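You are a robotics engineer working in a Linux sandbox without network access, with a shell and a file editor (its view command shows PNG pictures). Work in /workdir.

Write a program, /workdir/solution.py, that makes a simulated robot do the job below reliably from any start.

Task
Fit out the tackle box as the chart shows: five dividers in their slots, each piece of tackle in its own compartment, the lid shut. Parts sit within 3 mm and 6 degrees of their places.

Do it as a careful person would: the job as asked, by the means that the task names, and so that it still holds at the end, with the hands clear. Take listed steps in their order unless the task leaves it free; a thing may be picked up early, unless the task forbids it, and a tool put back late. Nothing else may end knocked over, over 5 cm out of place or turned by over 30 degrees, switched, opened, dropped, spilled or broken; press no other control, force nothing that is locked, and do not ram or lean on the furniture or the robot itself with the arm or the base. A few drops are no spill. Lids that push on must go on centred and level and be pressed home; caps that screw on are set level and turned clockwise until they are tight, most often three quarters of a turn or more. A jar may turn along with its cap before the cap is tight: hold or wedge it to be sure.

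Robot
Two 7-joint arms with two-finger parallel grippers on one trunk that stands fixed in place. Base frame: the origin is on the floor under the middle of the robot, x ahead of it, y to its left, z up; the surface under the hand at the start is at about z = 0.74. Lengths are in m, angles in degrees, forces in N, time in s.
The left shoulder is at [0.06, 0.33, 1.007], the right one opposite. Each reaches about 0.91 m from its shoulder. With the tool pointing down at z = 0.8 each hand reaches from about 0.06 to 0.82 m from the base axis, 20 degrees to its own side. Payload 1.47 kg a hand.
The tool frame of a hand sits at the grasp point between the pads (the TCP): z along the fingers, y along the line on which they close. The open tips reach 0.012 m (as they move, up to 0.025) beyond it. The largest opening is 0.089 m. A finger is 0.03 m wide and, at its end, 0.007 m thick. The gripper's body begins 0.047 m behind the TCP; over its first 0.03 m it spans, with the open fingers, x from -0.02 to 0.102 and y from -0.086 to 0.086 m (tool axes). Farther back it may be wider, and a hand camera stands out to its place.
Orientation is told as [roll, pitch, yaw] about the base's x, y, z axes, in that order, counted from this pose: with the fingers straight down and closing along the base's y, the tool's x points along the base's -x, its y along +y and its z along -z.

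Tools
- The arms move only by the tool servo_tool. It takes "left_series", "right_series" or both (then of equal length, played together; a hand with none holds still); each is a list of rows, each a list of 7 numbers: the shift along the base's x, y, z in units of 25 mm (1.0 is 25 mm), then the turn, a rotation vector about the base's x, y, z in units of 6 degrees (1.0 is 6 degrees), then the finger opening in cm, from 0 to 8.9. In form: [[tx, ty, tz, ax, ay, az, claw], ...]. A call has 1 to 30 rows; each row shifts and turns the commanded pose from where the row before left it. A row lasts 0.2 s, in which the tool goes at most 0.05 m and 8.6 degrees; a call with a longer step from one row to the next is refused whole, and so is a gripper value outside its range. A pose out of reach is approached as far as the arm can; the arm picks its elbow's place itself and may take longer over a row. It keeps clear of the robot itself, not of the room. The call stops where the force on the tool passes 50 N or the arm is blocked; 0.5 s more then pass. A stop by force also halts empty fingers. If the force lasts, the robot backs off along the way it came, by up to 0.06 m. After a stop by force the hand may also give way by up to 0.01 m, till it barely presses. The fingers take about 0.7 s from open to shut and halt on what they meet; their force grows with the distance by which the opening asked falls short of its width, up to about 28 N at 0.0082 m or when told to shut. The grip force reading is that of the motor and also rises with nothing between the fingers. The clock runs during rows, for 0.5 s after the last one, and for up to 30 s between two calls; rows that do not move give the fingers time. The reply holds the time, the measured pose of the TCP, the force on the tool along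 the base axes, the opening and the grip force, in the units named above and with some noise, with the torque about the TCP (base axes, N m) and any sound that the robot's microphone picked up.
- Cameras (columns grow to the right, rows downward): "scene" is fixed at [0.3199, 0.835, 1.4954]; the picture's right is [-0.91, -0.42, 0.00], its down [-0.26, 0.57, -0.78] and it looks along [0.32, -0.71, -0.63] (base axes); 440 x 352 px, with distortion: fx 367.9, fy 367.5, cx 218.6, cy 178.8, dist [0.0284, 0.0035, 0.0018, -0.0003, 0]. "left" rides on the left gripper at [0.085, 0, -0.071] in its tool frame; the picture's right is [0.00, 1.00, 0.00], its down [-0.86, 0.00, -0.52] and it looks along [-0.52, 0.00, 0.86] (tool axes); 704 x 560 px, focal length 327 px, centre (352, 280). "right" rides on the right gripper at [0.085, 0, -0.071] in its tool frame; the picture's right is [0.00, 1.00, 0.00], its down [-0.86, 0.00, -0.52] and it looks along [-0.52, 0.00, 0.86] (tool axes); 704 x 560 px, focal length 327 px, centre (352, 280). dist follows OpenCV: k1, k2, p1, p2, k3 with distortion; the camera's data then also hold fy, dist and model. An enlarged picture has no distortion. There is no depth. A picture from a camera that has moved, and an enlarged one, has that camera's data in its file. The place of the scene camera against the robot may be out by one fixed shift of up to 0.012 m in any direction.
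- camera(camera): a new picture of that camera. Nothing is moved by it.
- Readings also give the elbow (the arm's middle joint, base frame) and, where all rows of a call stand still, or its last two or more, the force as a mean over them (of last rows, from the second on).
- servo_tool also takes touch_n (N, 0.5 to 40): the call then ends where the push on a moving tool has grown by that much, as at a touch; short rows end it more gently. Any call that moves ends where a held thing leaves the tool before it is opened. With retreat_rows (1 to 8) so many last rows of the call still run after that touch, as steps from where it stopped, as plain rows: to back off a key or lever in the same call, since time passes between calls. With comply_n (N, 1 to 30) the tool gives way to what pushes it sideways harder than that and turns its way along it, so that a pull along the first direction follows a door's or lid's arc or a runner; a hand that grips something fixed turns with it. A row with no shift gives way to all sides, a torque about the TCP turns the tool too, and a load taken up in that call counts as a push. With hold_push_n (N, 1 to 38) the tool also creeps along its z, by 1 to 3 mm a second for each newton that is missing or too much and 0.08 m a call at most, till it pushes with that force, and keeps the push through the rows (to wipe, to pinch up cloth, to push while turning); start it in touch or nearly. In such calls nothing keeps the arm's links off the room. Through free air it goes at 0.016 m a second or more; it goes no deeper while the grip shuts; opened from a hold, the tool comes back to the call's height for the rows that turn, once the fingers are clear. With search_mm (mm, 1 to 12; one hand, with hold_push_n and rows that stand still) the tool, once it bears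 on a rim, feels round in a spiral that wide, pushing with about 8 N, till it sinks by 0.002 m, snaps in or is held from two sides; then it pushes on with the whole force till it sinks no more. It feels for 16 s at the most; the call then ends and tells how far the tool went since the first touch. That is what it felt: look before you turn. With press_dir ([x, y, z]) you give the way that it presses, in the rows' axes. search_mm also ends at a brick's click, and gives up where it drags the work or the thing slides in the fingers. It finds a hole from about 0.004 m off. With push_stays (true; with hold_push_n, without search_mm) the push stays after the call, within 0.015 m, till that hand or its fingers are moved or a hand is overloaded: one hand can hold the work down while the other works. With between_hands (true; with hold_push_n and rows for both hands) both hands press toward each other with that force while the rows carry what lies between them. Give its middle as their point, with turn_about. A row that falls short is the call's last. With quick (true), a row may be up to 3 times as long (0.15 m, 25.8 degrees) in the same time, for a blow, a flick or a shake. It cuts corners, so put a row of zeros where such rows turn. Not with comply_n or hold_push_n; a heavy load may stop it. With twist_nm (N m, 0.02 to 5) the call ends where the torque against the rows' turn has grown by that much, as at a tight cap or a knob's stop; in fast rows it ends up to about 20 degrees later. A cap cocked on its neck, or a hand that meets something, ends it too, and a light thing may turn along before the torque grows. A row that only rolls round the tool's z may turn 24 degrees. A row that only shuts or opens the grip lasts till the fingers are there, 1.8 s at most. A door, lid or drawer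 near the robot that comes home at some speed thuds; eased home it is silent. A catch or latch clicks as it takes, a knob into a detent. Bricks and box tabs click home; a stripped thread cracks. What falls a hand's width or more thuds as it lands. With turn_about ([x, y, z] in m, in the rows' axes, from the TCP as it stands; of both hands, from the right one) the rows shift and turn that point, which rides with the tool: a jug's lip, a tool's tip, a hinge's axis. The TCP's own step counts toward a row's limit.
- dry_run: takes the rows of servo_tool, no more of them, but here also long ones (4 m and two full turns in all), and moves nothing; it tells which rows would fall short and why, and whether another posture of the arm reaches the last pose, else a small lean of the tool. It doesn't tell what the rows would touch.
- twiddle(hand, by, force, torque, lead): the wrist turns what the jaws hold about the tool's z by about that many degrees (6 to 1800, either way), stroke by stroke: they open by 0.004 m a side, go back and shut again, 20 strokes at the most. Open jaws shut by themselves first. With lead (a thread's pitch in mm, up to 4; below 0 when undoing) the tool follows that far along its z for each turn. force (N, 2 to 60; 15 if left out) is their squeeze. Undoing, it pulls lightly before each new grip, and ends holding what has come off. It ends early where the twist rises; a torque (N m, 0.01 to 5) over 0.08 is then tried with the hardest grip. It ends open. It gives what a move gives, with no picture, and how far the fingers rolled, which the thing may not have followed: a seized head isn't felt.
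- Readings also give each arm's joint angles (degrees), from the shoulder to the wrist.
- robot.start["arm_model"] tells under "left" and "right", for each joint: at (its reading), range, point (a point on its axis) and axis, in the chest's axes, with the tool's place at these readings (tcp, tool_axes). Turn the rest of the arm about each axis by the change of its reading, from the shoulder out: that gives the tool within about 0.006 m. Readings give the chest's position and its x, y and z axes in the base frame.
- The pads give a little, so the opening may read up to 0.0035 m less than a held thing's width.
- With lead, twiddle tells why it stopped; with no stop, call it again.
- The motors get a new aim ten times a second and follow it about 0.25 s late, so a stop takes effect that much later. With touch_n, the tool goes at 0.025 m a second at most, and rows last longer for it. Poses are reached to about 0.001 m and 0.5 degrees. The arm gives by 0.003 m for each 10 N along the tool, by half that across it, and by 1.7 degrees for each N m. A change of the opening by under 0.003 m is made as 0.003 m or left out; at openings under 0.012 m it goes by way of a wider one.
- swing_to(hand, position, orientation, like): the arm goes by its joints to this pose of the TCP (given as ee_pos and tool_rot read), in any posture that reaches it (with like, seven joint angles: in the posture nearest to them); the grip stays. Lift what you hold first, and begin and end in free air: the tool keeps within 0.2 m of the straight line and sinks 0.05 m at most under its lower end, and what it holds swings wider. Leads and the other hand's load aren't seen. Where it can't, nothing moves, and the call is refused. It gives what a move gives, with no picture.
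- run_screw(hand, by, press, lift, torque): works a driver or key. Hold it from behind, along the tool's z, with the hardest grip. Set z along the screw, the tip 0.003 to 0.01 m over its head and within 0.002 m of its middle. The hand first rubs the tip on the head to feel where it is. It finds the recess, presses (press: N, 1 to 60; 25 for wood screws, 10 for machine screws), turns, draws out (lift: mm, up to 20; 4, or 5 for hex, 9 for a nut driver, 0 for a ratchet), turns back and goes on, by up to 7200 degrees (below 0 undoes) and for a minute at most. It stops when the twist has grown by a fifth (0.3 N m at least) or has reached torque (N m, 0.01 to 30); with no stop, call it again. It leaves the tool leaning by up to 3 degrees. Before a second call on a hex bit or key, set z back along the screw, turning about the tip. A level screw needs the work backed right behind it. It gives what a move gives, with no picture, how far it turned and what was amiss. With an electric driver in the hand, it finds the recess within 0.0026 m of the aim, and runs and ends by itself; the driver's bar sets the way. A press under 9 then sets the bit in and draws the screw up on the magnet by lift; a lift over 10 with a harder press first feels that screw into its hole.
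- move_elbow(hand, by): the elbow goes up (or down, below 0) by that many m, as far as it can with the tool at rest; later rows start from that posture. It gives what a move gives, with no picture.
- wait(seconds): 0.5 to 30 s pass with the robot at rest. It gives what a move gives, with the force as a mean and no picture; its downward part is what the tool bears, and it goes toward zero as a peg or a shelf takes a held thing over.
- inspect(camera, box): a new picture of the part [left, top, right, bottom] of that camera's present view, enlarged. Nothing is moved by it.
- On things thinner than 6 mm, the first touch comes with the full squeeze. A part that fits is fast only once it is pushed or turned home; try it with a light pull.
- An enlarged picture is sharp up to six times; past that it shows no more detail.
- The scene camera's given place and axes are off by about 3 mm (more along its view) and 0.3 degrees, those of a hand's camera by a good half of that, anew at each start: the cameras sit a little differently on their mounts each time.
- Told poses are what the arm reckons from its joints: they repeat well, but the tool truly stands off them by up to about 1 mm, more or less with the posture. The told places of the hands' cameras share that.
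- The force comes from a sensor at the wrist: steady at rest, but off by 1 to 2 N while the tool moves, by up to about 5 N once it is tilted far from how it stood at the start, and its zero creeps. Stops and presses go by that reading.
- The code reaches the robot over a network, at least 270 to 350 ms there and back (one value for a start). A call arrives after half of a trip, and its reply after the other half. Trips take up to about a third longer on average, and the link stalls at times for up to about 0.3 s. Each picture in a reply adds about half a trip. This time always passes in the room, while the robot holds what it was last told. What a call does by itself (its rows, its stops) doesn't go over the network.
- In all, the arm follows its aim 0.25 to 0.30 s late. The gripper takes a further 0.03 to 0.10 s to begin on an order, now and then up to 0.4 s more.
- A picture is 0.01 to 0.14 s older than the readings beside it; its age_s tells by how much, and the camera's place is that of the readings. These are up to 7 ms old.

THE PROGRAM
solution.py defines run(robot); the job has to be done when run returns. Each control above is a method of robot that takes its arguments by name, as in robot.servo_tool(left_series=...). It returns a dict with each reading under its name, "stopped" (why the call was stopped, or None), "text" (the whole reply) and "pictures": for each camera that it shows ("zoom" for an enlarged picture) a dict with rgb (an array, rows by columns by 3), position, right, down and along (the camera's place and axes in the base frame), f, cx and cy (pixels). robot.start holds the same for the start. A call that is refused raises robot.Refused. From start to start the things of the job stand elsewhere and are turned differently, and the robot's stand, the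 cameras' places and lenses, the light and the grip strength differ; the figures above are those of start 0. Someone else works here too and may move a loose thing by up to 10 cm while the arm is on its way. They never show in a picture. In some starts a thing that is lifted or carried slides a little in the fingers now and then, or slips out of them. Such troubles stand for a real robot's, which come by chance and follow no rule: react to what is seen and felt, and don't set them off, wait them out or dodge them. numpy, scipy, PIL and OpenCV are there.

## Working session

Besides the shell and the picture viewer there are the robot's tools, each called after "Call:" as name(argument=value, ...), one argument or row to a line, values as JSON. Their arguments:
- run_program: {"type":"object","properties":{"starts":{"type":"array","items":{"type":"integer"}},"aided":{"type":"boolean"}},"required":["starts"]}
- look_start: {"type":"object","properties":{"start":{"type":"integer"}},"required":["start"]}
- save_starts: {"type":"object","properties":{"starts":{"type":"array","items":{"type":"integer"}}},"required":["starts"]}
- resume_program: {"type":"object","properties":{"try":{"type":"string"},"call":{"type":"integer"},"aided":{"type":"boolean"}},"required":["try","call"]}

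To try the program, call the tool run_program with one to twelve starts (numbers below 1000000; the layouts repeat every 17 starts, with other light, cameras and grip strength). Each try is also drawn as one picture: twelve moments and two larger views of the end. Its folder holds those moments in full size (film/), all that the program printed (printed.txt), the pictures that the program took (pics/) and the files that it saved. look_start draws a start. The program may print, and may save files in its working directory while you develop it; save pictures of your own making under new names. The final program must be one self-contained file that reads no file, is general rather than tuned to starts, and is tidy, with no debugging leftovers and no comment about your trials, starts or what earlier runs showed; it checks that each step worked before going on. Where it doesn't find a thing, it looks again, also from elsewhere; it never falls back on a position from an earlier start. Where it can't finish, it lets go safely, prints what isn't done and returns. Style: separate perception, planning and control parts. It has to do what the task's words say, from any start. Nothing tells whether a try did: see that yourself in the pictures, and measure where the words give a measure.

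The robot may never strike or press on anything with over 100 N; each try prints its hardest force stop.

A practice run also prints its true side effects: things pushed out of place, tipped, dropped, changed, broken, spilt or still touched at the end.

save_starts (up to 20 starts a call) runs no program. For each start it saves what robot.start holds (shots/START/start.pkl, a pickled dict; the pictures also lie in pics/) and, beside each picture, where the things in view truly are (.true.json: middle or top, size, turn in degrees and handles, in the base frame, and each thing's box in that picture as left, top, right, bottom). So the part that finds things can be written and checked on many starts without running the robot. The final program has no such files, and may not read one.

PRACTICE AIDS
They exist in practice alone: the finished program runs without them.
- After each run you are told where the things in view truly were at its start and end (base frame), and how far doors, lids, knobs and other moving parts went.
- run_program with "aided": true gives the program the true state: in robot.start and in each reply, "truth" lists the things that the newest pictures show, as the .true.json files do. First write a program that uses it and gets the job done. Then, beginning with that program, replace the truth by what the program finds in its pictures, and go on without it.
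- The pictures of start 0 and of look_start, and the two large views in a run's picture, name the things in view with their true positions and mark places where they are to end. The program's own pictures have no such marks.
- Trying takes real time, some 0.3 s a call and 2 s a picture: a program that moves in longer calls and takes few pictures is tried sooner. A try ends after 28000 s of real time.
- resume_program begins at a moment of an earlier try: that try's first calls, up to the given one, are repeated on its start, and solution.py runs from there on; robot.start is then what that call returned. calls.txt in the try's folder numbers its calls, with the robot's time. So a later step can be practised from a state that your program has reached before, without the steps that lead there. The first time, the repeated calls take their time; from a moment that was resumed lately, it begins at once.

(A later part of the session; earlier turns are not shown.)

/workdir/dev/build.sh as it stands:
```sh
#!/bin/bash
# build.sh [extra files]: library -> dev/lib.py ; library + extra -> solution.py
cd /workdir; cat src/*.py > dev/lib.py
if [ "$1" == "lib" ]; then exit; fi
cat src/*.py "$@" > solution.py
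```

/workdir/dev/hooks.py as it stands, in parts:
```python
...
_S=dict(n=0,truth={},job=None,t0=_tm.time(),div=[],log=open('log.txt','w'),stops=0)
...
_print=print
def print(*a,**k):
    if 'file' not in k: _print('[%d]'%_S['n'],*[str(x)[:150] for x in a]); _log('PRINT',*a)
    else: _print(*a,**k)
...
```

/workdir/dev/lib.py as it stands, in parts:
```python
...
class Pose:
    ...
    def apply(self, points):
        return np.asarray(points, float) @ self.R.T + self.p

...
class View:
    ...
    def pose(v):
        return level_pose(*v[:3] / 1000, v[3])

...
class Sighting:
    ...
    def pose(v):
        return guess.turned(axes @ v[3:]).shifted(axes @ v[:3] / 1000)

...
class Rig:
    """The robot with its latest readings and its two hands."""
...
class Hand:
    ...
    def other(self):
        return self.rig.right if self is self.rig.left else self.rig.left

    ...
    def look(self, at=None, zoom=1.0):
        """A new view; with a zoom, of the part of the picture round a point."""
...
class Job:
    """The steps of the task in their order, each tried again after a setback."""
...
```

```bash
cd /workdir && grep ENTRY runs/066_start472/log.txt runs/066_start467/log.txt | cut -c18-220; cat > dev/x48.py <<'E'

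def run(robot):
    rig=Rig(robot); _S['job']=job=Job(robot); hand=job.rig.left
    r=robot.start
    _print(r['text'][:700])
    T=[]
    for cam in ('left','right','scene'):
        T+=robot.camera(camera=cam).get('truth') or []
    seen=set()
    for t in T:
        if ('divider' in t['name'] or 'tackle box'==t['name']) and str(t['centre']) not in seen:
            seen.add(str(t['centre'])); _print({k:v for k,v in t.items() if k in('name','centre','yaw','tilt')})
    tip=hand.pose.apply([0,0,0.03])
    _S['keep']=False
    hand.look(tip,3.0); hand.other.look(tip,6.0)
E
dev/build.sh dev/hooks.py dev/x48.py
```

```text
/log.txt:[59 135s] ENTRY None div in box [ -0.4 -75.5 -16.1] [-0.2 -0.1  0.1] F [ 0.  -0.8  1.6] T [0.02, -0.02, 0.01] tool 621,-6,783 y172 l0
/log.txt:[78 163s] ENTRY None div in box [-53.7 -37.6 -16.3] [-0.  -0.2 -0.4] F [-0.6 -0.3  1.8] T [0.05, -0.08, 0.0] tool 574,38,783 y172 l1
/log.txt:[99 198s] ENTRY None div in box [ 53.3   0.4 -17.5] [   0.3    0.3 -179.6] F [ 0.  -0.8  1.7] T [0.14, 0.0, 0.04] tool 686,59,784 y-10 l1
/log.txt:[120 231s] ENTRY None div in box [  0.1  36.9 -16.2] [ 0.1 -0.3 -0.1] F [-0.9 -1.2  0.2] T [0.13, -0.02, 0.0] tool 638,103,783 y172 l0
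/log.txt:[139 261s] ENTRY None div in box [-54.8  74.5 -15.9] [-0.2  0.1 -0.2] F [-1.6 -0.3  2.4] T [0.12, -0.01, 0.01] tool 588,146,783 y172 l0
/log.txt:[59 148s] ENTRY stopped in row 25 (left hand): the force div in box [ -0.9 -75.1 -16.1] [  0.3  -0.2 180. ] F [ 0.3 -0.1  0.1] T [0.0, 0.02, -0.01] tool 624,-92,784 y0 l9
/log.txt:[80 182s] ENTRY None div in box [-54.2 -38.1 -16. ] [-0.1 -0.2 -0.1] F [ 0.2 -0.3  0.9] T [0.07, 0.04, -0.01] tool 569,-55,783 y-179 l0
/log.txt:[101 220s] ENTRY None div in box [ 53.2  -0.  -16.6] [  -0.3    0.  -179.9] F [ 0.2 -0.8  0.1] T [0.12, 0.01, 0.02] tool 675,-17,784 y-0 l9
/log.txt:[122 254s] ENTRY None div in box [ -1.1  38.1 -16.9] [ 0.  -0.1  0.2] F [-0.  -0.5  0.8] T [0.08, 0.02, 0.0] tool 620,20,783 y-179 l0
/log.txt:[141 284s] ENTRY stopped in row 26 (left hand): the force div in box [-55.4  74.5 -16.5] [0.1 0.1 0.1] F [ 0.1 -0.9  0.9] T [0.15, -0.01, -0.04] tool 565,56,783 y-178 l0
```

Call:
resume_program(
  try="064_start472",
  call=59,
  aided=true,
)

```text
start 472: the program ran to its end; ended at 138 s after 9 calls; force stops 0; side effects: kit divider5 is still touched; picture: runs/067_start472/film.png
truly, at the start (base frame, m): tackle box middle [0.635, 0.07, 0.758], turned -99.0 degrees; yellow divider middle [0.624, 0.396, 0.767], turned -89.0 degrees; yellow divider middle [0.624, 0.356, 0.767], turned -89.0 degrees; yellow divider middle [0.625, 0.316, 0.767], turned -89.0 degrees; yellow divider middle [0.625, 0.276, 0.767], turned -89.0 degrees; yellow divider middle [0.625, 0.236, 0.767], turned -89.0 degrees; green minnow lure middle [0.473, -0.232, 0.748], turned -120.0 degrees; pink pencil lure middle [0.588, -0.162, 0.76], turned -89.0 degrees; orange crank lure middle [0.579, -0.281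, 0.76], turned -89.0 degrees; red popper lure middle [0.456, -0.044, 0.748], turned 119.0 degrees; bell sinker middle [0.632, -0.281, 0.763], turned -89.0 degrees; purple bead tub middle [0.702, -0.224, 0.763], turned -108.0 degrees; white float middle [0.709, -0.352, 0.748], turned -145.0 degrees; blue leader spool middle [0.518, -0.333, 0.758], turned 172.0 degrees; tackle board middle [0.614, -0.212, 0.75], turned -89.0 degrees; divider board middle [0.625, 0.316, 0.75], turned -89.0 degrees
truly, at the end (base frame, m): tackle box middle [0.633, 0.068, 0.758], turned -98.0 degrees; yellow divider middle [0.624, 0.393, 0.767], turned -89.0 degrees; yellow divider middle [0.624, 0.353, 0.767], turned -89.0 degrees; yellow divider middle [0.625, 0.313, 0.767], turned -89.0 degrees; yellow divider middle [0.625, 0.273, 0.767], turned -89.0 degrees; yellow divider middle [0.623, -0.006, 0.787], turned -97.0 degrees; green minnow lure middle [0.473, -0.232, 0.748], turned -120.0 degrees; pink pencil lure middle [0.588, -0.162, 0.76], turned -89.0 degrees; red popper lure middle [0.456, -0.044, 0.748], turned 119.0 degrees; bell sinker middle [0.632, -0.281, 0.763], turned -89.0 degrees; tackle box lid middle [0.767, 0.048, 0.847], turned to 125.0 degrees (shut 0.0, open 125.0); tackle board middle [0.614, -0.212, 0.75], turned -89.0 degrees; divider board middle [0.625, 0.313, 0.75], turned -89.0 degrees
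truly, parts that move: tackle box lid turns from 0 (shut) to 125 (open) degrees: 125 at the start, 125 to 125 on the way, 125 at the end
t: 133.6
left_ee_pos: [0.6212, -0.0061, 0.8104]
left_tool_rot: [1.4, 0.2, 173.0]
left_ft_force: [-0.1, -0.6, -0.3]
left_ft_torque: [0.03, -0.06, -0.04]
left_finger_gap: 0.003
left_grip_force: 24.7
left_joint angles: [47.2, 47.9, -24.2, 76.8, 22.1, 59.1, 11.8]
left_elbow: [0.246, 0.1619, 1.168]
right_ee_pos: [0.5976, -0.167, 0.9326]
right_tool_rot: [0.0, -43.5, 81.1]
right_ft_force: [-0.5, 1.0, -1.1]
right_ft_torque: [0.03, -0.07, -0.06]
right_finger_gap: 0.0889
right_grip_force: 0.2
right_joint angles: [123.8, -31.8, -111.9, 115.8, 19.6, 40.8, 90.4]
right_elbow: [0.1961, -0.4453, 1.246]
left joints allow a turn about the tool's z of: [210.0, -180.0]
chest position: [-0.0001, -0.0, 1.007]
che
{'name': 'tackle box', 'centre': [0.633, 0.068, 0.758], 'yaw': -98.0, 'tilt': 0}
{'name': 'yellow divider', 'centre': [0.624, 0.393, 0.767], 'yaw': -89.0, 'tilt': 0}
{'name': 'yellow divider', 'centre': [0.624, 0.353, 0.767], 'yaw': -89.0, 'tilt': 0}
{'name': 'yellow divider', 'centre': [0.625, 0.313, 0.767], 'yaw': -89.0, 'tilt': 0}
{'name': 'yellow divider', 'centre': [0.625, 0.273, 0.767], 'yaw': -89.0, 'tilt': 0}
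{'name': 'yellow divider', 'centre': [0.622, -0.006, 0.787], 'yaw': -97.0, 'tilt': 1}
{'name': 'divider board', 'centre': [0.625, 0.313, 0.75], 'yaw': -89.0, 'tilt': 0}
```

Call:
resume_program(
  try="064_start472",
  call=128,
  aided=true,
)

```text
start 472: the program ran to its end; ended at 241 s after 9 calls; force stops 0; side effects: kit divider4 is still touched; picture: runs/068_start472/film.png
truly, at the start (base frame, m): tackle box middle [0.635, 0.07, 0.758], turned -99.0 degrees; yellow divider middle [0.624, 0.396, 0.767], turned -89.0 degrees; yellow divider middle [0.624, 0.356, 0.767], turned -89.0 degrees; yellow divider middle [0.625, 0.316, 0.767], turned -89.0 degrees; yellow divider middle [0.625, 0.276, 0.767], turned -89.0 degrees; yellow divider middle [0.625, 0.236, 0.767], turned -89.0 degrees; green minnow lure middle [0.473, -0.232, 0.748], turned -120.0 degrees; pink pencil lure middle [0.588, -0.162, 0.76], turned -89.0 degrees; orange crank lure middle [0.579, -0.281, 0.76], turned -89.0 degrees; red popper lure middle [0.456, -0.044, 0.748], turned 119.0 degrees; bell sinker middle [0.632, -0.281, 0.763], turned -89.0 degrees; purple bead tub middle [0.702, -0.224, 0.763], turned -108.0 degrees; white float middle [0.709, -0.352, 0.748], turned -145.0 degrees; blue leader spool middle [0.518, -0.333, 0.758], turned 172.0 degrees; tackle board middle [0.614, -0.212, 0.75], turned -89.0 degrees; divider board middle [0.625, 0.316, 0.75], turned -89.0 degrees
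truly, at the end (base frame, m): tackle box middle [0.623, 0.065, 0.758], turned -99.0 degrees; yellow divider middle [0.623, 0.391, 0.767], turned -89.0 degrees; yellow divider middle [0.624, 0.351, 0.767], turned -89.0 degrees; yellow divider middle [0.624, 0.309, 0.768], turned -89.0 degrees; yellow divider middle [0.567, 0.034, 0.791], turned -97.0 degrees; yellow divider middle [0.611, -0.009, 0.759], turned -99.0 degrees; green minnow lure middle [0.473, -0.232, 0.748], turned -120.0 degrees; pink pencil lure middle [0.588, -0.162, 0.76], turned -89.0 degrees; orange crank lure middle [0.579, -0.281, 0.76], turned -89.0 degrees; red popper lure middle [0.456, -0.044, 0.748], turned 119.0 degrees; tackle board middle [0.614, -0.212, 0.75], turned -89.0 degrees; tackle box lid middle [0.756, 0.043, 0.847], turned to 125.0 degrees (shut 0.0, open 125.0); divider board middle [0.624, 0.311, 0.75], turned -89.0 degrees
truly, parts that move: tackle box lid turns from 0 (shut) to 125 (open) degrees: 125 at the start, 125 to 125 on the way, 125 at the end
t: 236.8
left_ee_pos: [0.5645, 0.0339, 0.8152]
left_tool_rot: [0.9, 1.2, 173.2]
left_ft_force: [-0.5, -0.5, -0.5]
left_ft_torque: [0.08, -0.07, 0.0]
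left_finger_gap: 0.0027
left_grip_force: 24.7
left_joint angles: [42.7, 31.8, -14.3, 100.8, 10.7, 47.2, 16.6]
left_elbow: [0.214, 0.2049, 1.229]
right_ee_pos: [0.5976, -0.167, 0.9326]
right_tool_rot: [0.0, -43.5, 81.1]
right_ft_force: [-0.9, 1.1, -0.8]
right_ft_torque: [-0.02, -0.11, -0.1]
right_finger_gap: 0.0889
right_grip_force: 0.2
right_joint angles: [123.8, -31.8, -111.8, 115.8, 19.5, 40.7, 90.5]
right_elbow: [0.1961, -0.4453, 1.246]
left joints allow a turn about the tool's z of: [230.0, -180.0]
chest position: [-0.0002, -0.0, 1.007]
ches
{'name': 'tackle box', 'centre': [0.623, 0.065, 0.758], 'yaw': -99.0, 'tilt': 0}
{'name': 'yellow divider', 'centre': [0.623, 0.391, 0.767], 'yaw': -89.0, 'tilt': 0}
{'name': 'yellow divider', 'centre': [0.624, 0.351, 0.767], 'yaw': -89.0, 'tilt': 0}
{'name': 'yellow divider', 'centre': [0.624, 0.309, 0.768], 'yaw': -89.0, 'tilt': 8}
{'name': 'yellow divider', 'centre': [0.567, 0.034, 0.791], 'yaw': -97.0, 'tilt': 1}
{'name': 'yellow divider', 'centre': [0.611, -0.009, 0.759], 'yaw': -99.0, 'tilt': 0}
{'name': 'divider board', 'centre': [0.624, 0.311, 0.75], 'yaw': -89.0, 'tilt': 0}
```

```bash
cd /workdir && ls runs/067_start472/pics runs/068_start472/pics; python3 - <<'E'
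import cv2,glob,numpy as np
rows=[]
for r in ('067','068'):
    fs=sorted(glob.glob(f'runs/{r}_start472/pics/*zoom.png'))[-2:]
    rows.append(np.hstack([cv2.resize(cv2.imread(f),(704,560)) for f in fs]))
cv2.imwrite('/tmp/v2.png',np.vstack(rows))
E
```

```text
runs/067_start472/pics:
078_left.json
078_left.png
079_right.json
079_right.png
080_left.json
080_left.png
081_right.json
081_right.png
082_left.json
082_left.png
083_right.json
083_right.png
084_scene.json
084_scene.png
085_zoom.json
085_zoom.png
086_zoom.json
086_zoom.png

runs/068_start472/pics:
159_left.json
159_left.png
160_right.json
160_right.png
161_left.json
161_left.png
162_right.json
162_right.png
163_left.json
163_left.png
164_right.json
164_right.png
165_scene.json
165_scene.png
166_zoom.json
166_zoom.png
167_zoom.json
167_zoom.png
```

View /tmp/v2.png

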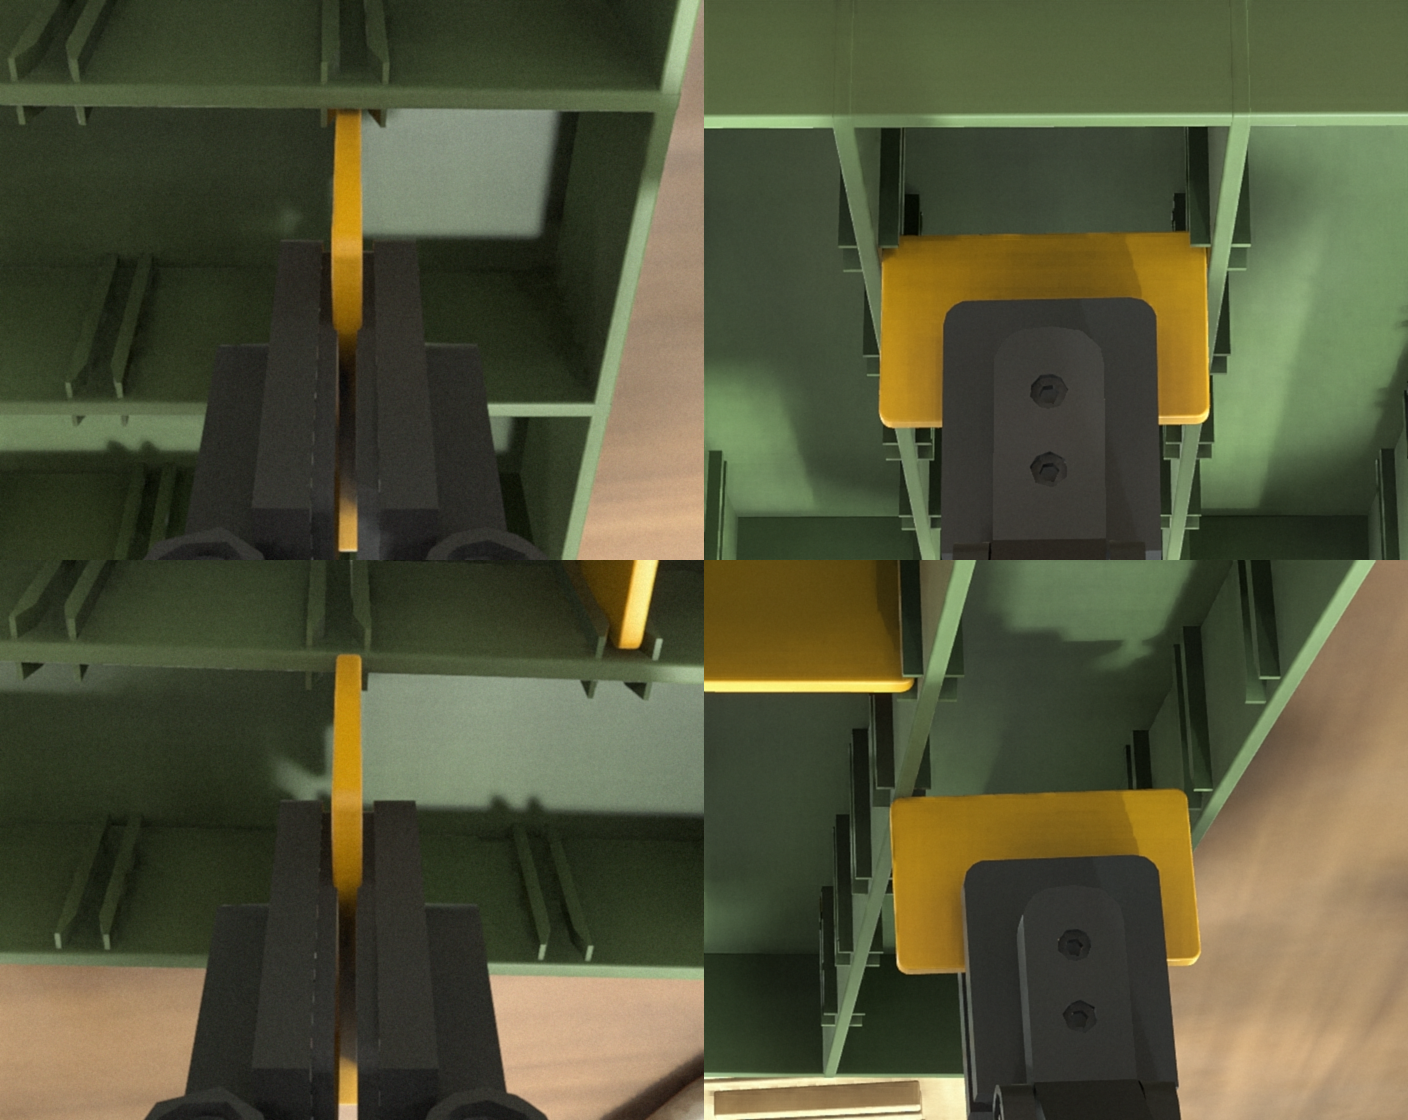

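```bash
cd /workdir && cat > solution.py <<'E'
def run(robot):
    r=robot.start
    print(r['stopped'],'|',[l for l in r['text'].split('\n') if not l.startswith(('left','right','chest','t:'))],r['left_ee_pos'],r['left_tool_rot'],r['left_ft_force'])
E
```

```text
(no output)
```

Call:
resume_program(
  try="064_start472",
  call=59,
)

```text
start 472: the program ran to its end; ended at 134 s after 0 calls; force stops 0; side effects: kit divider5 is still touched; picture: runs/069_start472/film.png
truly, at the start (base frame, m): tackle box middle [0.635, 0.07, 0.758], turned -99.0 degrees; yellow divider middle [0.624, 0.396, 0.767], turned -89.0 degrees; yellow divider middle [0.624, 0.356, 0.767], turned -89.0 degrees; yellow divider middle [0.625, 0.316, 0.767], turned -89.0 degrees; yellow divider middle [0.625, 0.276, 0.767], turned -89.0 degrees; yellow divider middle [0.625, 0.236, 0.767], turned -89.0 degrees; green minnow lure middle [0.473, -0.232, 0.748], turned -120.0 degrees; pink pencil lure middle [0.588, -0.162, 0.76], turned -89.0 degrees; orange crank lure middle [0.579, -0.281, 0.76], turned -89.0 degrees; red popper lure middle [0.456, -0.044, 0.748], turned 119.0 degrees; bell sinker middle [0.632, -0.281, 0.763], turned -89.0 degrees; purple bead tub middle [0.702, -0.224, 0.763], turned -108.0 degrees; white float middle [0.709, -0.352, 0.748], turned -145.0 degrees; blue leader spool middle [0.518, -0.333, 0.758], turned 172.0 degrees; tackle board middle [0.614, -0.212, 0.75], turned -89.0 degrees; divider board middle [0.625, 0.316, 0.75], turned -89.0 degrees
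truly, at the end (base frame, m): tackle box middle [0.633, 0.068, 0.758], turned -98.0 degrees; yellow divider middle [0.624, 0.393, 0.767], turned -89.0 degrees; yellow divider middle [0.624, 0.353, 0.767], turned -89.0 degrees; yellow divider middle [0.625, 0.313, 0.767], turned -89.0 degrees; yellow divider middle [0.625, 0.273, 0.767], turned -89.0 degrees; yellow divider middle [0.622, -0.006, 0.787], turned -97.0 degrees; green minnow lure middle [0.473, -0.232, 0.748], turned -120.0 degrees; pink pencil lure middle [0.588, -0.162, 0.76], turned -89.0 degrees; red popper lure middle [0.456, -0.044, 0.748], turned 119.0 degrees; bell sinker middle [0.632, -0.281, 0.763], turned -89.0 degrees; tackle box lid middle [0.767, 0.048, 0.847], turned to 125.0 degrees (shut 0.0, open 125.0); tackle board middle [0.614, -0.212, 0.75], turned -89.0 degrees; divider board middle [0.625, 0.313, 0.75], turned -89.0 degrees
truly, parts that move: tackle box lid turns from 0 (shut) to 125 (open) degrees: 125 at the start, 125 to 125 on the way, 125 at the end
stopped in row 21 (left hand): the force on the tool changed by as much as was asked; the commanded pose now lies on the row's line, as far along as the tool got | ["stopped in row 21 (left hand): the force on the tool changed by as much as was asked; the commanded pose now lies on the row's line, as far along as the tool got"] [0.6212, -0.0061, 0.8104] [1.4, 0.2, 173.0] [-0.1, -0.6, -0.3]
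```

Call:
resume_program(
  try="064_start472",
  call=128,
)

```text
start 472: the program ran to its end; ended at 237 s after 0 calls; force stops 0; side effects: kit divider4 is still touched; picture: runs/070_start472/film.png
truly, at the start (base frame, m): tackle box middle [0.635, 0.07, 0.758], turned -99.0 degrees; yellow divider middle [0.624, 0.396, 0.767], turned -89.0 degrees; yellow divider middle [0.624, 0.356, 0.767], turned -89.0 degrees; yellow divider middle [0.625, 0.316, 0.767], turned -89.0 degrees; yellow divider middle [0.625, 0.276, 0.767], turned -89.0 degrees; yellow divider middle [0.625, 0.236, 0.767], turned -89.0 degrees; green minnow lure middle [0.473, -0.232, 0.748], turned -120.0 degrees; pink pencil lure middle [0.588, -0.162, 0.76], turned -89.0 degrees; orange crank lure middle [0.579, -0.281, 0.76], turned -89.0 degrees; red popper lure middle [0.456, -0.044, 0.748], turned 119.0 degrees; bell sinker middle [0.632, -0.281, 0.763], turned -89.0 degrees; purple bead tub middle [0.702, -0.224, 0.763], turned -108.0 degrees; white float middle [0.709, -0.352, 0.748], turned -145.0 degrees; blue leader spool middle [0.518, -0.333, 0.758], turned 172.0 degrees; tackle board middle [0.614, -0.212, 0.75], turned -89.0 degrees; divider board middle [0.625, 0.316, 0.75], turned -89.0 degrees
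truly, at the end (base frame, m): tackle box middle [0.623, 0.065, 0.758], turned -99.0 degrees; yellow divider middle [0.623, 0.391, 0.767], turned -89.0 degrees; yellow divider middle [0.624, 0.351, 0.767], turned -89.0 degrees; yellow divider middle [0.624, 0.309, 0.768], turned -89.0 degrees; yellow divider middle [0.567, 0.034, 0.791], turned -97.0 degrees; yellow divider middle [0.611, -0.009, 0.759], turned -99.0 degrees; green minnow lure middle [0.473, -0.232, 0.748], turned -120.0 degrees; pink pencil lure middle [0.588, -0.162, 0.76], turned -89.0 degrees; orange crank lure middle [0.579, -0.281, 0.76], turned -89.0 degrees; red popper lure middle [0.456, -0.044, 0.748], turned 119.0 degrees; tackle board middle [0.614, -0.212, 0.75], turned -89.0 degrees; tackle box lid middle [0.756, 0.043, 0.847], turned to 125.0 degrees (shut 0.0, open 125.0); divider board middle [0.624, 0.311, 0.75], turned -89.0 degrees
truly, parts that move: tackle box lid turns from 0 (shut) to 125 (open) degrees: 125 at the start, 125 to 125 on the way, 125 at the end
stopped in row 17 (left hand): the force on the tool changed by as much as was asked; the commanded pose now lies on the row's line, as far along as the tool got | ["stopped in row 17 (left hand): the force on the tool changed by as much as was asked; the commanded pose now lies on the row's line, as far along as the tool got"] [0.5645, 0.0339, 0.8152] [0.9, 1.2, 173.2] [-0.5, -0.5, -0.5]
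```

```bash
cd /workdir; ls; ls src src_e; wc -l src/*.py dev/final_e.py solution.py; diff <(cat src/*.py) dev/final_e.py | head -200
```

```text
__pycache__
dev
log.txt
pics
runs
shots
solution.py
src
src_b
src_c
src_e
src_old1
start0
src:
a_head.py
b_models.py
c_view.py
d_box.py
e_things.py
f_chart.py
j_plan.py
k_scene.py
l_moves.py
m_control.py
n_scout.py
p_handle.py
q_job.py

src_e:
a_head.py
b_models.py
c_view.py
d_box.py
e_things.py
f_chart.py
j_plan.py
k_scene.py
l_moves.py
m_control.py
n_scout.py
p_handle.py
q_job.py
   126 src/a_head.py
   305 src/b_models.py
    91 src/c_view.py
   145 src/d_box.py
   488 src/e_things.py
   132 src/f_chart.py
   109 src/j_plan.py
   470 src/k_scene.py
   150 src/l_moves.py
   220 src/m_control.py
   294 src/n_scout.py
   207 src/p_handle.py
   211 src/q_job.py
  2921 dev/final_e.py
     3 solution.py
  5872 total
382d381
< SINKER_EYELET = 0.015 * UP
901,903c900
<     kind, standing = thing.kind, stand_sinker(views, thing)
<     if standing:
<         return standing
---
>     kind = thing.kind
984c981
<         return stand_sinker(views, thing) or thing
---
>         return thing
997,1018d993
< CIRCLE = np.array([spin(angle)[:, 0] for angle in range(0, 360, 15)])
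< 
< 
< def stand_sinker(views, thing):
<     """The sighting of a thing if it is the sinker upright on the box's floor; else None.
< 
<     Its grey shows faintly there, but its brass eyelet is a warm spot in an even surround.
<     """
<     pose, shifts = SINKER.resting(Pose(thing.pose.p), FLOOR_Z), grid(*[np.linspace(-0.008, 0.008, 33)] * 2, [0.0])
<     if thing.kind is not SINKER or pose.apart(thing.pose)[0] > 0.002:
<         return None
<     eyelets, scores = pose.p + SINKER_EYELET + shifts, np.inf
<     for view in views:
<         level = np.log(view.rgb + 0.04)
<         warmth = cv2.GaussianBlur(level[..., 0] - level[..., 2], (0, 0), 0.001 * view.focal / view.depth(pose.p))
<         low, high = np.percentile(view.sample(warmth, eyelets + 0.003 * CIRCLE[:, None]), (40, 75), 0)
<         scores = np.minimum(scores, view.sample(warmth, eyelets) - high - (high - low))
<     if scores.max() < 0.085:
<         return None
<     return Sighting(SINKER, pose.shifted(shifts[scores > 0.8 * scores.max()].mean(0)), 0.7, tuple(views))
< 
< 
1021c996
<     top = TUB.half[2] * UP
---
>     circle, top = np.array([spin(angle)[:, 0] for angle in range(0, 360, 15)]), TUB.half[2] * UP
1024c999
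<         label, rim = pose.p + top + 0.0088 * CIRCLE, pose.p + top + 0.012 * CIRCLE
---
>         label, rim = pose.p + top + 0.0088 * circle, pose.p + top + 0.012 * circle
1036,1037c1011
<     now = (stand_sinker(views, thing)
<            or fit_thing(views, kind, thing.pose, slack_of(kind, views[:1]), blocks, (0.007, 0.004)))
---
>     now = fit_thing(views, kind, thing.pose, slack_of(kind, views[:1]), blocks, (0.007, 0.004))
1514c1488
<     return thing.kind is SPOOL or thing.pose.R[2, 2] > 0.7
---
>     return thing.kind is not TUB or thing.pose.R[2, 2] > 0.7
1524c1498
<     """Whether a thing lies within the task's tolerance of its place."""
---
>     """Whether a thing lies within the task's tolerance of its place. The grey sinker shows too faintly to be judged."""
1526c1500
<     return faces_right(thing, box, cell) and shift < PLACE_SHIFT and angle < PLACE_ANGLE
---
>     return thing.kind is SINKER or (faces_right(thing, box, cell) and shift < PLACE_SHIFT and angle < PLACE_ANGLE)
2495,2496c2469
<         standing = scene.is_over_box(seen.pose.p) and (stand_tub(views, seen, screens) if seen.kind is TUB
<                                                        else stand_sinker(views, seen))
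---
>         standing = seen.kind is TUB and scene.is_over_box(seen.pose.p) and stand_tub(views, seen, screens)
2844c2817
<         if count > (5 if sits_right(thing, box, cell) else 9):
---
>         if count > (5 if sits_right(thing, box, cell) else 9) or kind is SINKER:
```

```bash
cd /workdir; cp dev/final_e.py solution.py; cat src/a_head.py src/l_moves.py
```

```text
"""Fits out a tackle box as its chart shows: dividers, then tackle, then the lid.

The file has six parts: geometry, the models of the things, perception, planning, control, and the job itself.
Lengths are in metres and angles in degrees.
"""
import heapq
from collections import Counter
from dataclasses import dataclass, field, replace
from functools import cached_property, lru_cache, partial, reduce
from itertools import islice, product, takewhile

import cv2
import numpy as np
from scipy import ndimage
from scipy.optimize import least_squares, linear_sum_assignment
from scipy.spatial import ConvexHull
from scipy.spatial.transform import Rotation

# ======================================================================================================================
# Geometry
# ======================================================================================================================

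UP = np.array([0.0, 0.0, 1.0])
FINGERS_DOWN = np.diag([-1.0, 1.0, -1.0])


def turn(vector):
    """The rotation matrix of a rotation vector."""
    return cv2.Rodrigues(np.radians(np.asarray(vector, float)))[0]


def turn_vector(matrix):
    return Rotation.from_matrix(matrix).as_rotvec(degrees=True)


def spin(yaw):
    return turn(UP * yaw)


def unit(vector):
    return np.asarray(vector, float) / np.linalg.norm(vector)


def wrap(angle, period=360.0):
    return (angle + period / 2) % period - period / 2


def cross(a, b):
    return np.array([a[1] * b[2] - a[2] * b[1], a[2] * b[0] - a[0] * b[2], a[0] * b[1] - a[1] * b[0]])


def angle_between(a, b):
    return float(np.degrees(np.arctan2(np.linalg.norm(cross(a, b)), np.dot(a, b))))


def heading(vector):
    return float(np.degrees(np.arctan2(vector[1], vector[0])))


def swing(source, target):
    """The shortest rotation vector that takes one direction to another."""
    axis = cross(source, target)
    return axis / max(np.linalg.norm(axis), 1e-12) * angle_between(source, target)


def grid(*axes):
    return np.stack(np.meshgrid(*axes, indexing="ij"), -1).reshape(-1, len(axes))


@dataclass(frozen=True, eq=False)
class Pose:
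    """A frame: its origin p and the matrix R whose columns are its axes."""
    p: np.ndarray = field(default_factory=lambda: np.zeros(3))
    R: np.ndarray = field(default_factory=lambda: np.eye(3))

    def __matmul__(self, other):
        return Pose(self.p + self.R @ other.p, self.R @ other.R)

    def inverse(self):
        return Pose(-self.R.T @ self.p, self.R.T)

    def apply(self, points):
        return np.asarray(points, float) @ self.R.T + self.p

    def local(self, points):
        return (np.asarray(points, float) - self.p) @ self.R

    def shifted(self, vector):
        return Pose(self.p + vector, self.R)

    def turned(self, vector):
        """Turned about its own origin by a rotation vector given in the base's axes."""
        return Pose(self.p, turn(vector) @ self.R)

    def raised(self, height):
        return self.shifted(UP * height)

    def at_height(self, z):
        return self.raised(z - self.p[2])

    def turned_about(self, point, vector):
        return Pose(point + turn(vector) @ (self.p - point), turn(vector) @ self.R)

    def apart(self, other):
        """The distance and the angle between two poses."""
        return float(np.linalg.norm(self.p - other.p)), float(np.linalg.norm(turn_vector(self.R @ other.R.T)))

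    @property
    def yaw(self):
        return heading(self.R[:, 0])


def level_pose(x, y, z, yaw):
    return Pose(np.array([x, y, z], float), spin(yaw))


def tool_pose(position, yaw=0.0, pitch=0.0, roll=0.0):
    """A tool pose with the fingers down; a positive pitch swings the finger tips toward the hand camera's side."""
    return Pose(np.array(position, float), spin(yaw) @ turn([0, pitch, 0]) @ turn([roll, 0, 0]) @ FINGERS_DOWN)


def lean_and_yaw(matrix):
    """Splits a tool's orientation into a yaw of the upright tool and a lean (a rotation vector) after it."""
    lean = swing(-UP, matrix[:, 2])
    return lean, heading((turn(-lean) @ matrix @ FINGERS_DOWN)[:, 0])


def is_alike(tool, other):
    shift, angle = tool.apart(other)
    return shift < 0.012 and angle < 12


def hover_pose(tool, load, height):
    """The tool pose raised until both its fingers and its load are that high over the rim."""
    lowest = min(load.points(tool)[:, 2].min(), finger_points(tool, load.width)[:, 2].min())
    return tool.raised(max(RIM_Z + height - lowest, 0.002))


def straight_entry(release, load):
    """Tool poses that lower a piece of tackle. Once the fingers are inside, they give up the margin at their side."""
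    length = np.linalg.norm(release.shift)
    back = release.shift * min(length, 0.0012) / max(length, 1e-6)
    return [hover_pose(release.tool, load, 0.004), release.tool.raised(0.004), release.tool.shifted(-back)]


def tilted_entry(seated, load, box):
    """Tool poses that lead a divider into its slot.

    It fits its lane too closely to go straight in. One corner dips in first, well clear of the front wall, and is
    brought up against that wall; then the divider is turned upright and goes down.
    """
    divider, back, hinge = seated @ load.pose, box.R[:, 0], box.R[:, 1]
    corner = divider.p - DIVIDER.half[0] * back - DIVIDER.half[2] * UP

    def pose(inward, height, tilt):
        return seated.turned_about(corner, -tilt * hinge).shifted(inward * back + (box.p[2] + height - corner[2]) * UP)

    stages = [pose(0.0018, 0.005, 8), pose(0.0018, -0.003, 8), pose(-0.0009, -0.0035, 8), pose(-0.0012, -0.004, 0),
              pose(-0.0005, -0.009, 0)]
    return [stage for stage in stages for _ in range(2)] + [seated.shifted(-0.0005 * back)]


def slide_between(start, end, count=5):
    """Poses that lead from one pose to another by a straight shift and a steady turn."""
    angle = turn_vector(end.R @ start.R.T)
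    return [start.turned(angle * part).shifted((end.p - start.p) * part) for part in np.linspace(0, 1, count)]


def crest_of(thing):
    """The middle of a thing's top."""
    points = thing.pose.apply(thing.kind.points)
    top = points[:, 2].max()
    return np.array([*points[points[:, 2] > top - 0.001, :2].mean(0), top])


def open_places(reach, thing, scene):
    """Costs and poses near by to which a thing can be drawn; those in which it can be gripped are the cheap ones.

    A long thing rolls when it is drawn sideways, so it is rather turned or drawn nearly along its length.
    """
    kind, pose, box = thing.kind, thing.pose, scene.box
    near, is_long = nearby(scene.obstacles(thing), pose.p, 0.3), kind.form == "long"
    ways = (20, -20, 160, -160, 0, 180, 90, -90) if is_long else range(0, 360, 45)
    goals = [(150 * length + 8 * (is_long and abs(way) == 90), pose.shifted(length * spin(pose.yaw + way)[:, 0]))
             for way, length in product(ways, (0.012, 0.025, 0.04))]
    if scene.is_over_box(pose.p):
        aligned = pose.turned(UP * wrap(box.yaw + 90 - pose.yaw, 180)) if is_long else pose
        inward = -wrap(box.local(pose.p)[0], LANE_PITCH)
        goals += [(150 * abs(along), aligned.shifted(box.R @ [inward, along, 0]))
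                  for along in (0, -0.005, 0.005, -0.012, 0.012)]
    else:
        goals = [goal for goal in goals if scene.room(np.array([2 * goal[1].p - pose.p]))[0] > 0.01]
        goals += [(abs(angle) / 15, pose.turned_about(crest_of(thing), UP * angle))
                  for angle in (-18, 18, -35, 35) if is_long]
    heights = pose.apply(kind.rough_skin)[:, 2]
    upper = kind.rough_skin[heights > heights.min() + 0.002]
    margin = min(clearance(pose.apply(upper), near), 0) - 0.001
    good = 0
    for cost, goal in sorted(goals, key=lambda goal: goal[0]):
        if good < 6 and (goal.apart(pose)[0] > 0.003 or goal.apart(pose)[1] > 5) and all(
                is_clear(step.apply(upper), near, margin) for step in slide_between(pose, goal)):
            ease = next(plan_grasps(reach, Sighting(kind, goal), near), None)
            good += ease is not None
            yield min(cost + ease[0], 24) if ease else 32 - cost, goal


def plan_drags(reach, thing, goals, obstacles):
    """The ways, best first, to draw a thing to one of the goals with the shut fingers pressed on its top.

    Each is the goal and the tool's poses on the way.
    """
    crest, near, presses = crest_of(thing), nearby(obstacles, thing.pose.p, 0.3), []
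    is_long = thing.kind.form == "long"
    for yaw, pitch, roll in product(range(0, 360, 45), (0, -15, 15, -30, 30), (0, -15, 15)):
        tool = tool_pose(crest, yaw + is_long * thing.pose.yaw, pitch, roll)
        tips = finger_points(tool, 0.0)
        tool = tool.shifted(crest - tips[tips[:, 2] < tips[:, 2].min() + 0.0005].mean(0))
        askew = 2 * abs(np.sin(np.radians(yaw))) + 20 * is_long * abs(tool.R[:, 2] @ thing.pose.R[:, 1])
        cost = reach.strain(tool.raised(0.02)) + 2 * lean_cost(tool.R[2, 2]) + askew
        presses += [(cost + 300 * abs(aside), tool.shifted(aside * tool.R[:, 0]))
                    for aside in ((0,) if pitch else (0, -0.005, 0.005, -0.01, 0.01))]

    def work_out(tool, goal):
        way = [step @ thing.pose.inverse() @ tool for step in slide_between(thing.pose, goal)]
        if all(is_clear(finger_points(pose, 0.0), near, 0.0005) and is_clear(body_points(pose, 0.0), near, 0.006)
               for pose in [*way, tool.raised(0.012), tool.raised(0.03)]):
            return 0.0, (goal, way)
        return None

    options = [(press[0] + cost, press[1], goal) for press, (cost, goal) in product(presses, goals)]
    return (result for _, result in in_order(options, work_out))


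def plan_box_draw(reach, box):
    """Tool poses for shut fingers that hook behind the box's front wall and draw it near; none if it is near enough."""
    excess = np.linalg.norm((box.p - reach.shoulder)[:2]) - BOX_REACH
    if excess < 0:
        return []
    hook = tool_pose(box.apply([lane_x(0), 0, tip_reach(0.0) - 0.009]), box.yaw - 90 * reach.sign)
    return [hook, hook.shifted(-(0.016 + min(excess + 0.025, 0.07)) * box.R[:, 0])]


def fork_pose(box, angle, lean, side_lean, yaw, gap, offset):
    """The tool pose with the lid's tab between the fingers, offset from their middle toward the far finger.

    The fingers close across the hinge. They lean forward, toward the box, and sideways about their closing line. The
    more squarely they point at the lid, the farther they have to reach past the tab to get behind it.
    """
    axes = box.R @ turn([0, -lean, 0]) @ turn([side_lean, 0, 0]) @ spin(yaw) @ FINGERS_DOWN
    far, forward = box.R @ turn([0, -lean, 0]) @ [1, 0, 0], box.R @ turn([0, -lean, 0]) @ -UP
    tips = np.array([[side * 0.015, 0, tip_reach(gap)] for side in (-1, 1)]) @ axes.T
    leading = tips[np.argmax(tips @ forward)] * min(abs(side_lean) / 20, 0.6) + tips.mean(0) * max(
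        1 - abs(side_lean) / 20, 0.4)
    depth = np.interp(angle, (15, 60), (0.009, 0.013)) + np.interp(angle + lean, (130, 145, 155), (0, 0.005, 0.012))
    depth -= ((tips - leading) @ forward).max()
    tab = lid_frame(box, angle).apply([-TAB_END, 0, 0.0015])
    return Pose(tab + depth * forward - offset * far - leading, axes)


def plan_lid_ways(reach, box, angle):
    """Costs and lists of (tool pose, opening) that lead the lid from an angle to shut.

    The far finger draws the lid past the upright; from there on it rests on the near finger.
    """
    angles = [angle, *np.arange(angle, 12, -2.5), *np.arange(12, -2.5, -1.5)]
    for first, last, side, yaw in product((10, 20, 30), (55, 42), (0, 15, 30), (-90, 90)):
        way = []
        for number, now in enumerate(angles):
            lean = np.interp(now, (10, 80, 110), (last, max(first - 10, 15), first))
            gap = np.interp(now, (88, 118), (0.018, 0.085 if first > 15 else 0.06))
            offset = np.interp(now, (66, 76), (-1, 1)) * (gap / 2 - 0.003) - (0.01 if number == 0 else 0)
            way.append((fork_pose(box, now, lean, -side * reach.sign, yaw, gap, offset), gap))
        if hand_clearance(*way[0], lid_blocks(box, angle)) > 0.003:
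            strain = max(reach.strain(pose) for pose, _ in way[::5])
            if strain < np.inf:
                yield strain + (first / 10) ** 2 + side / 6 + (55 - last) / 6, way
```

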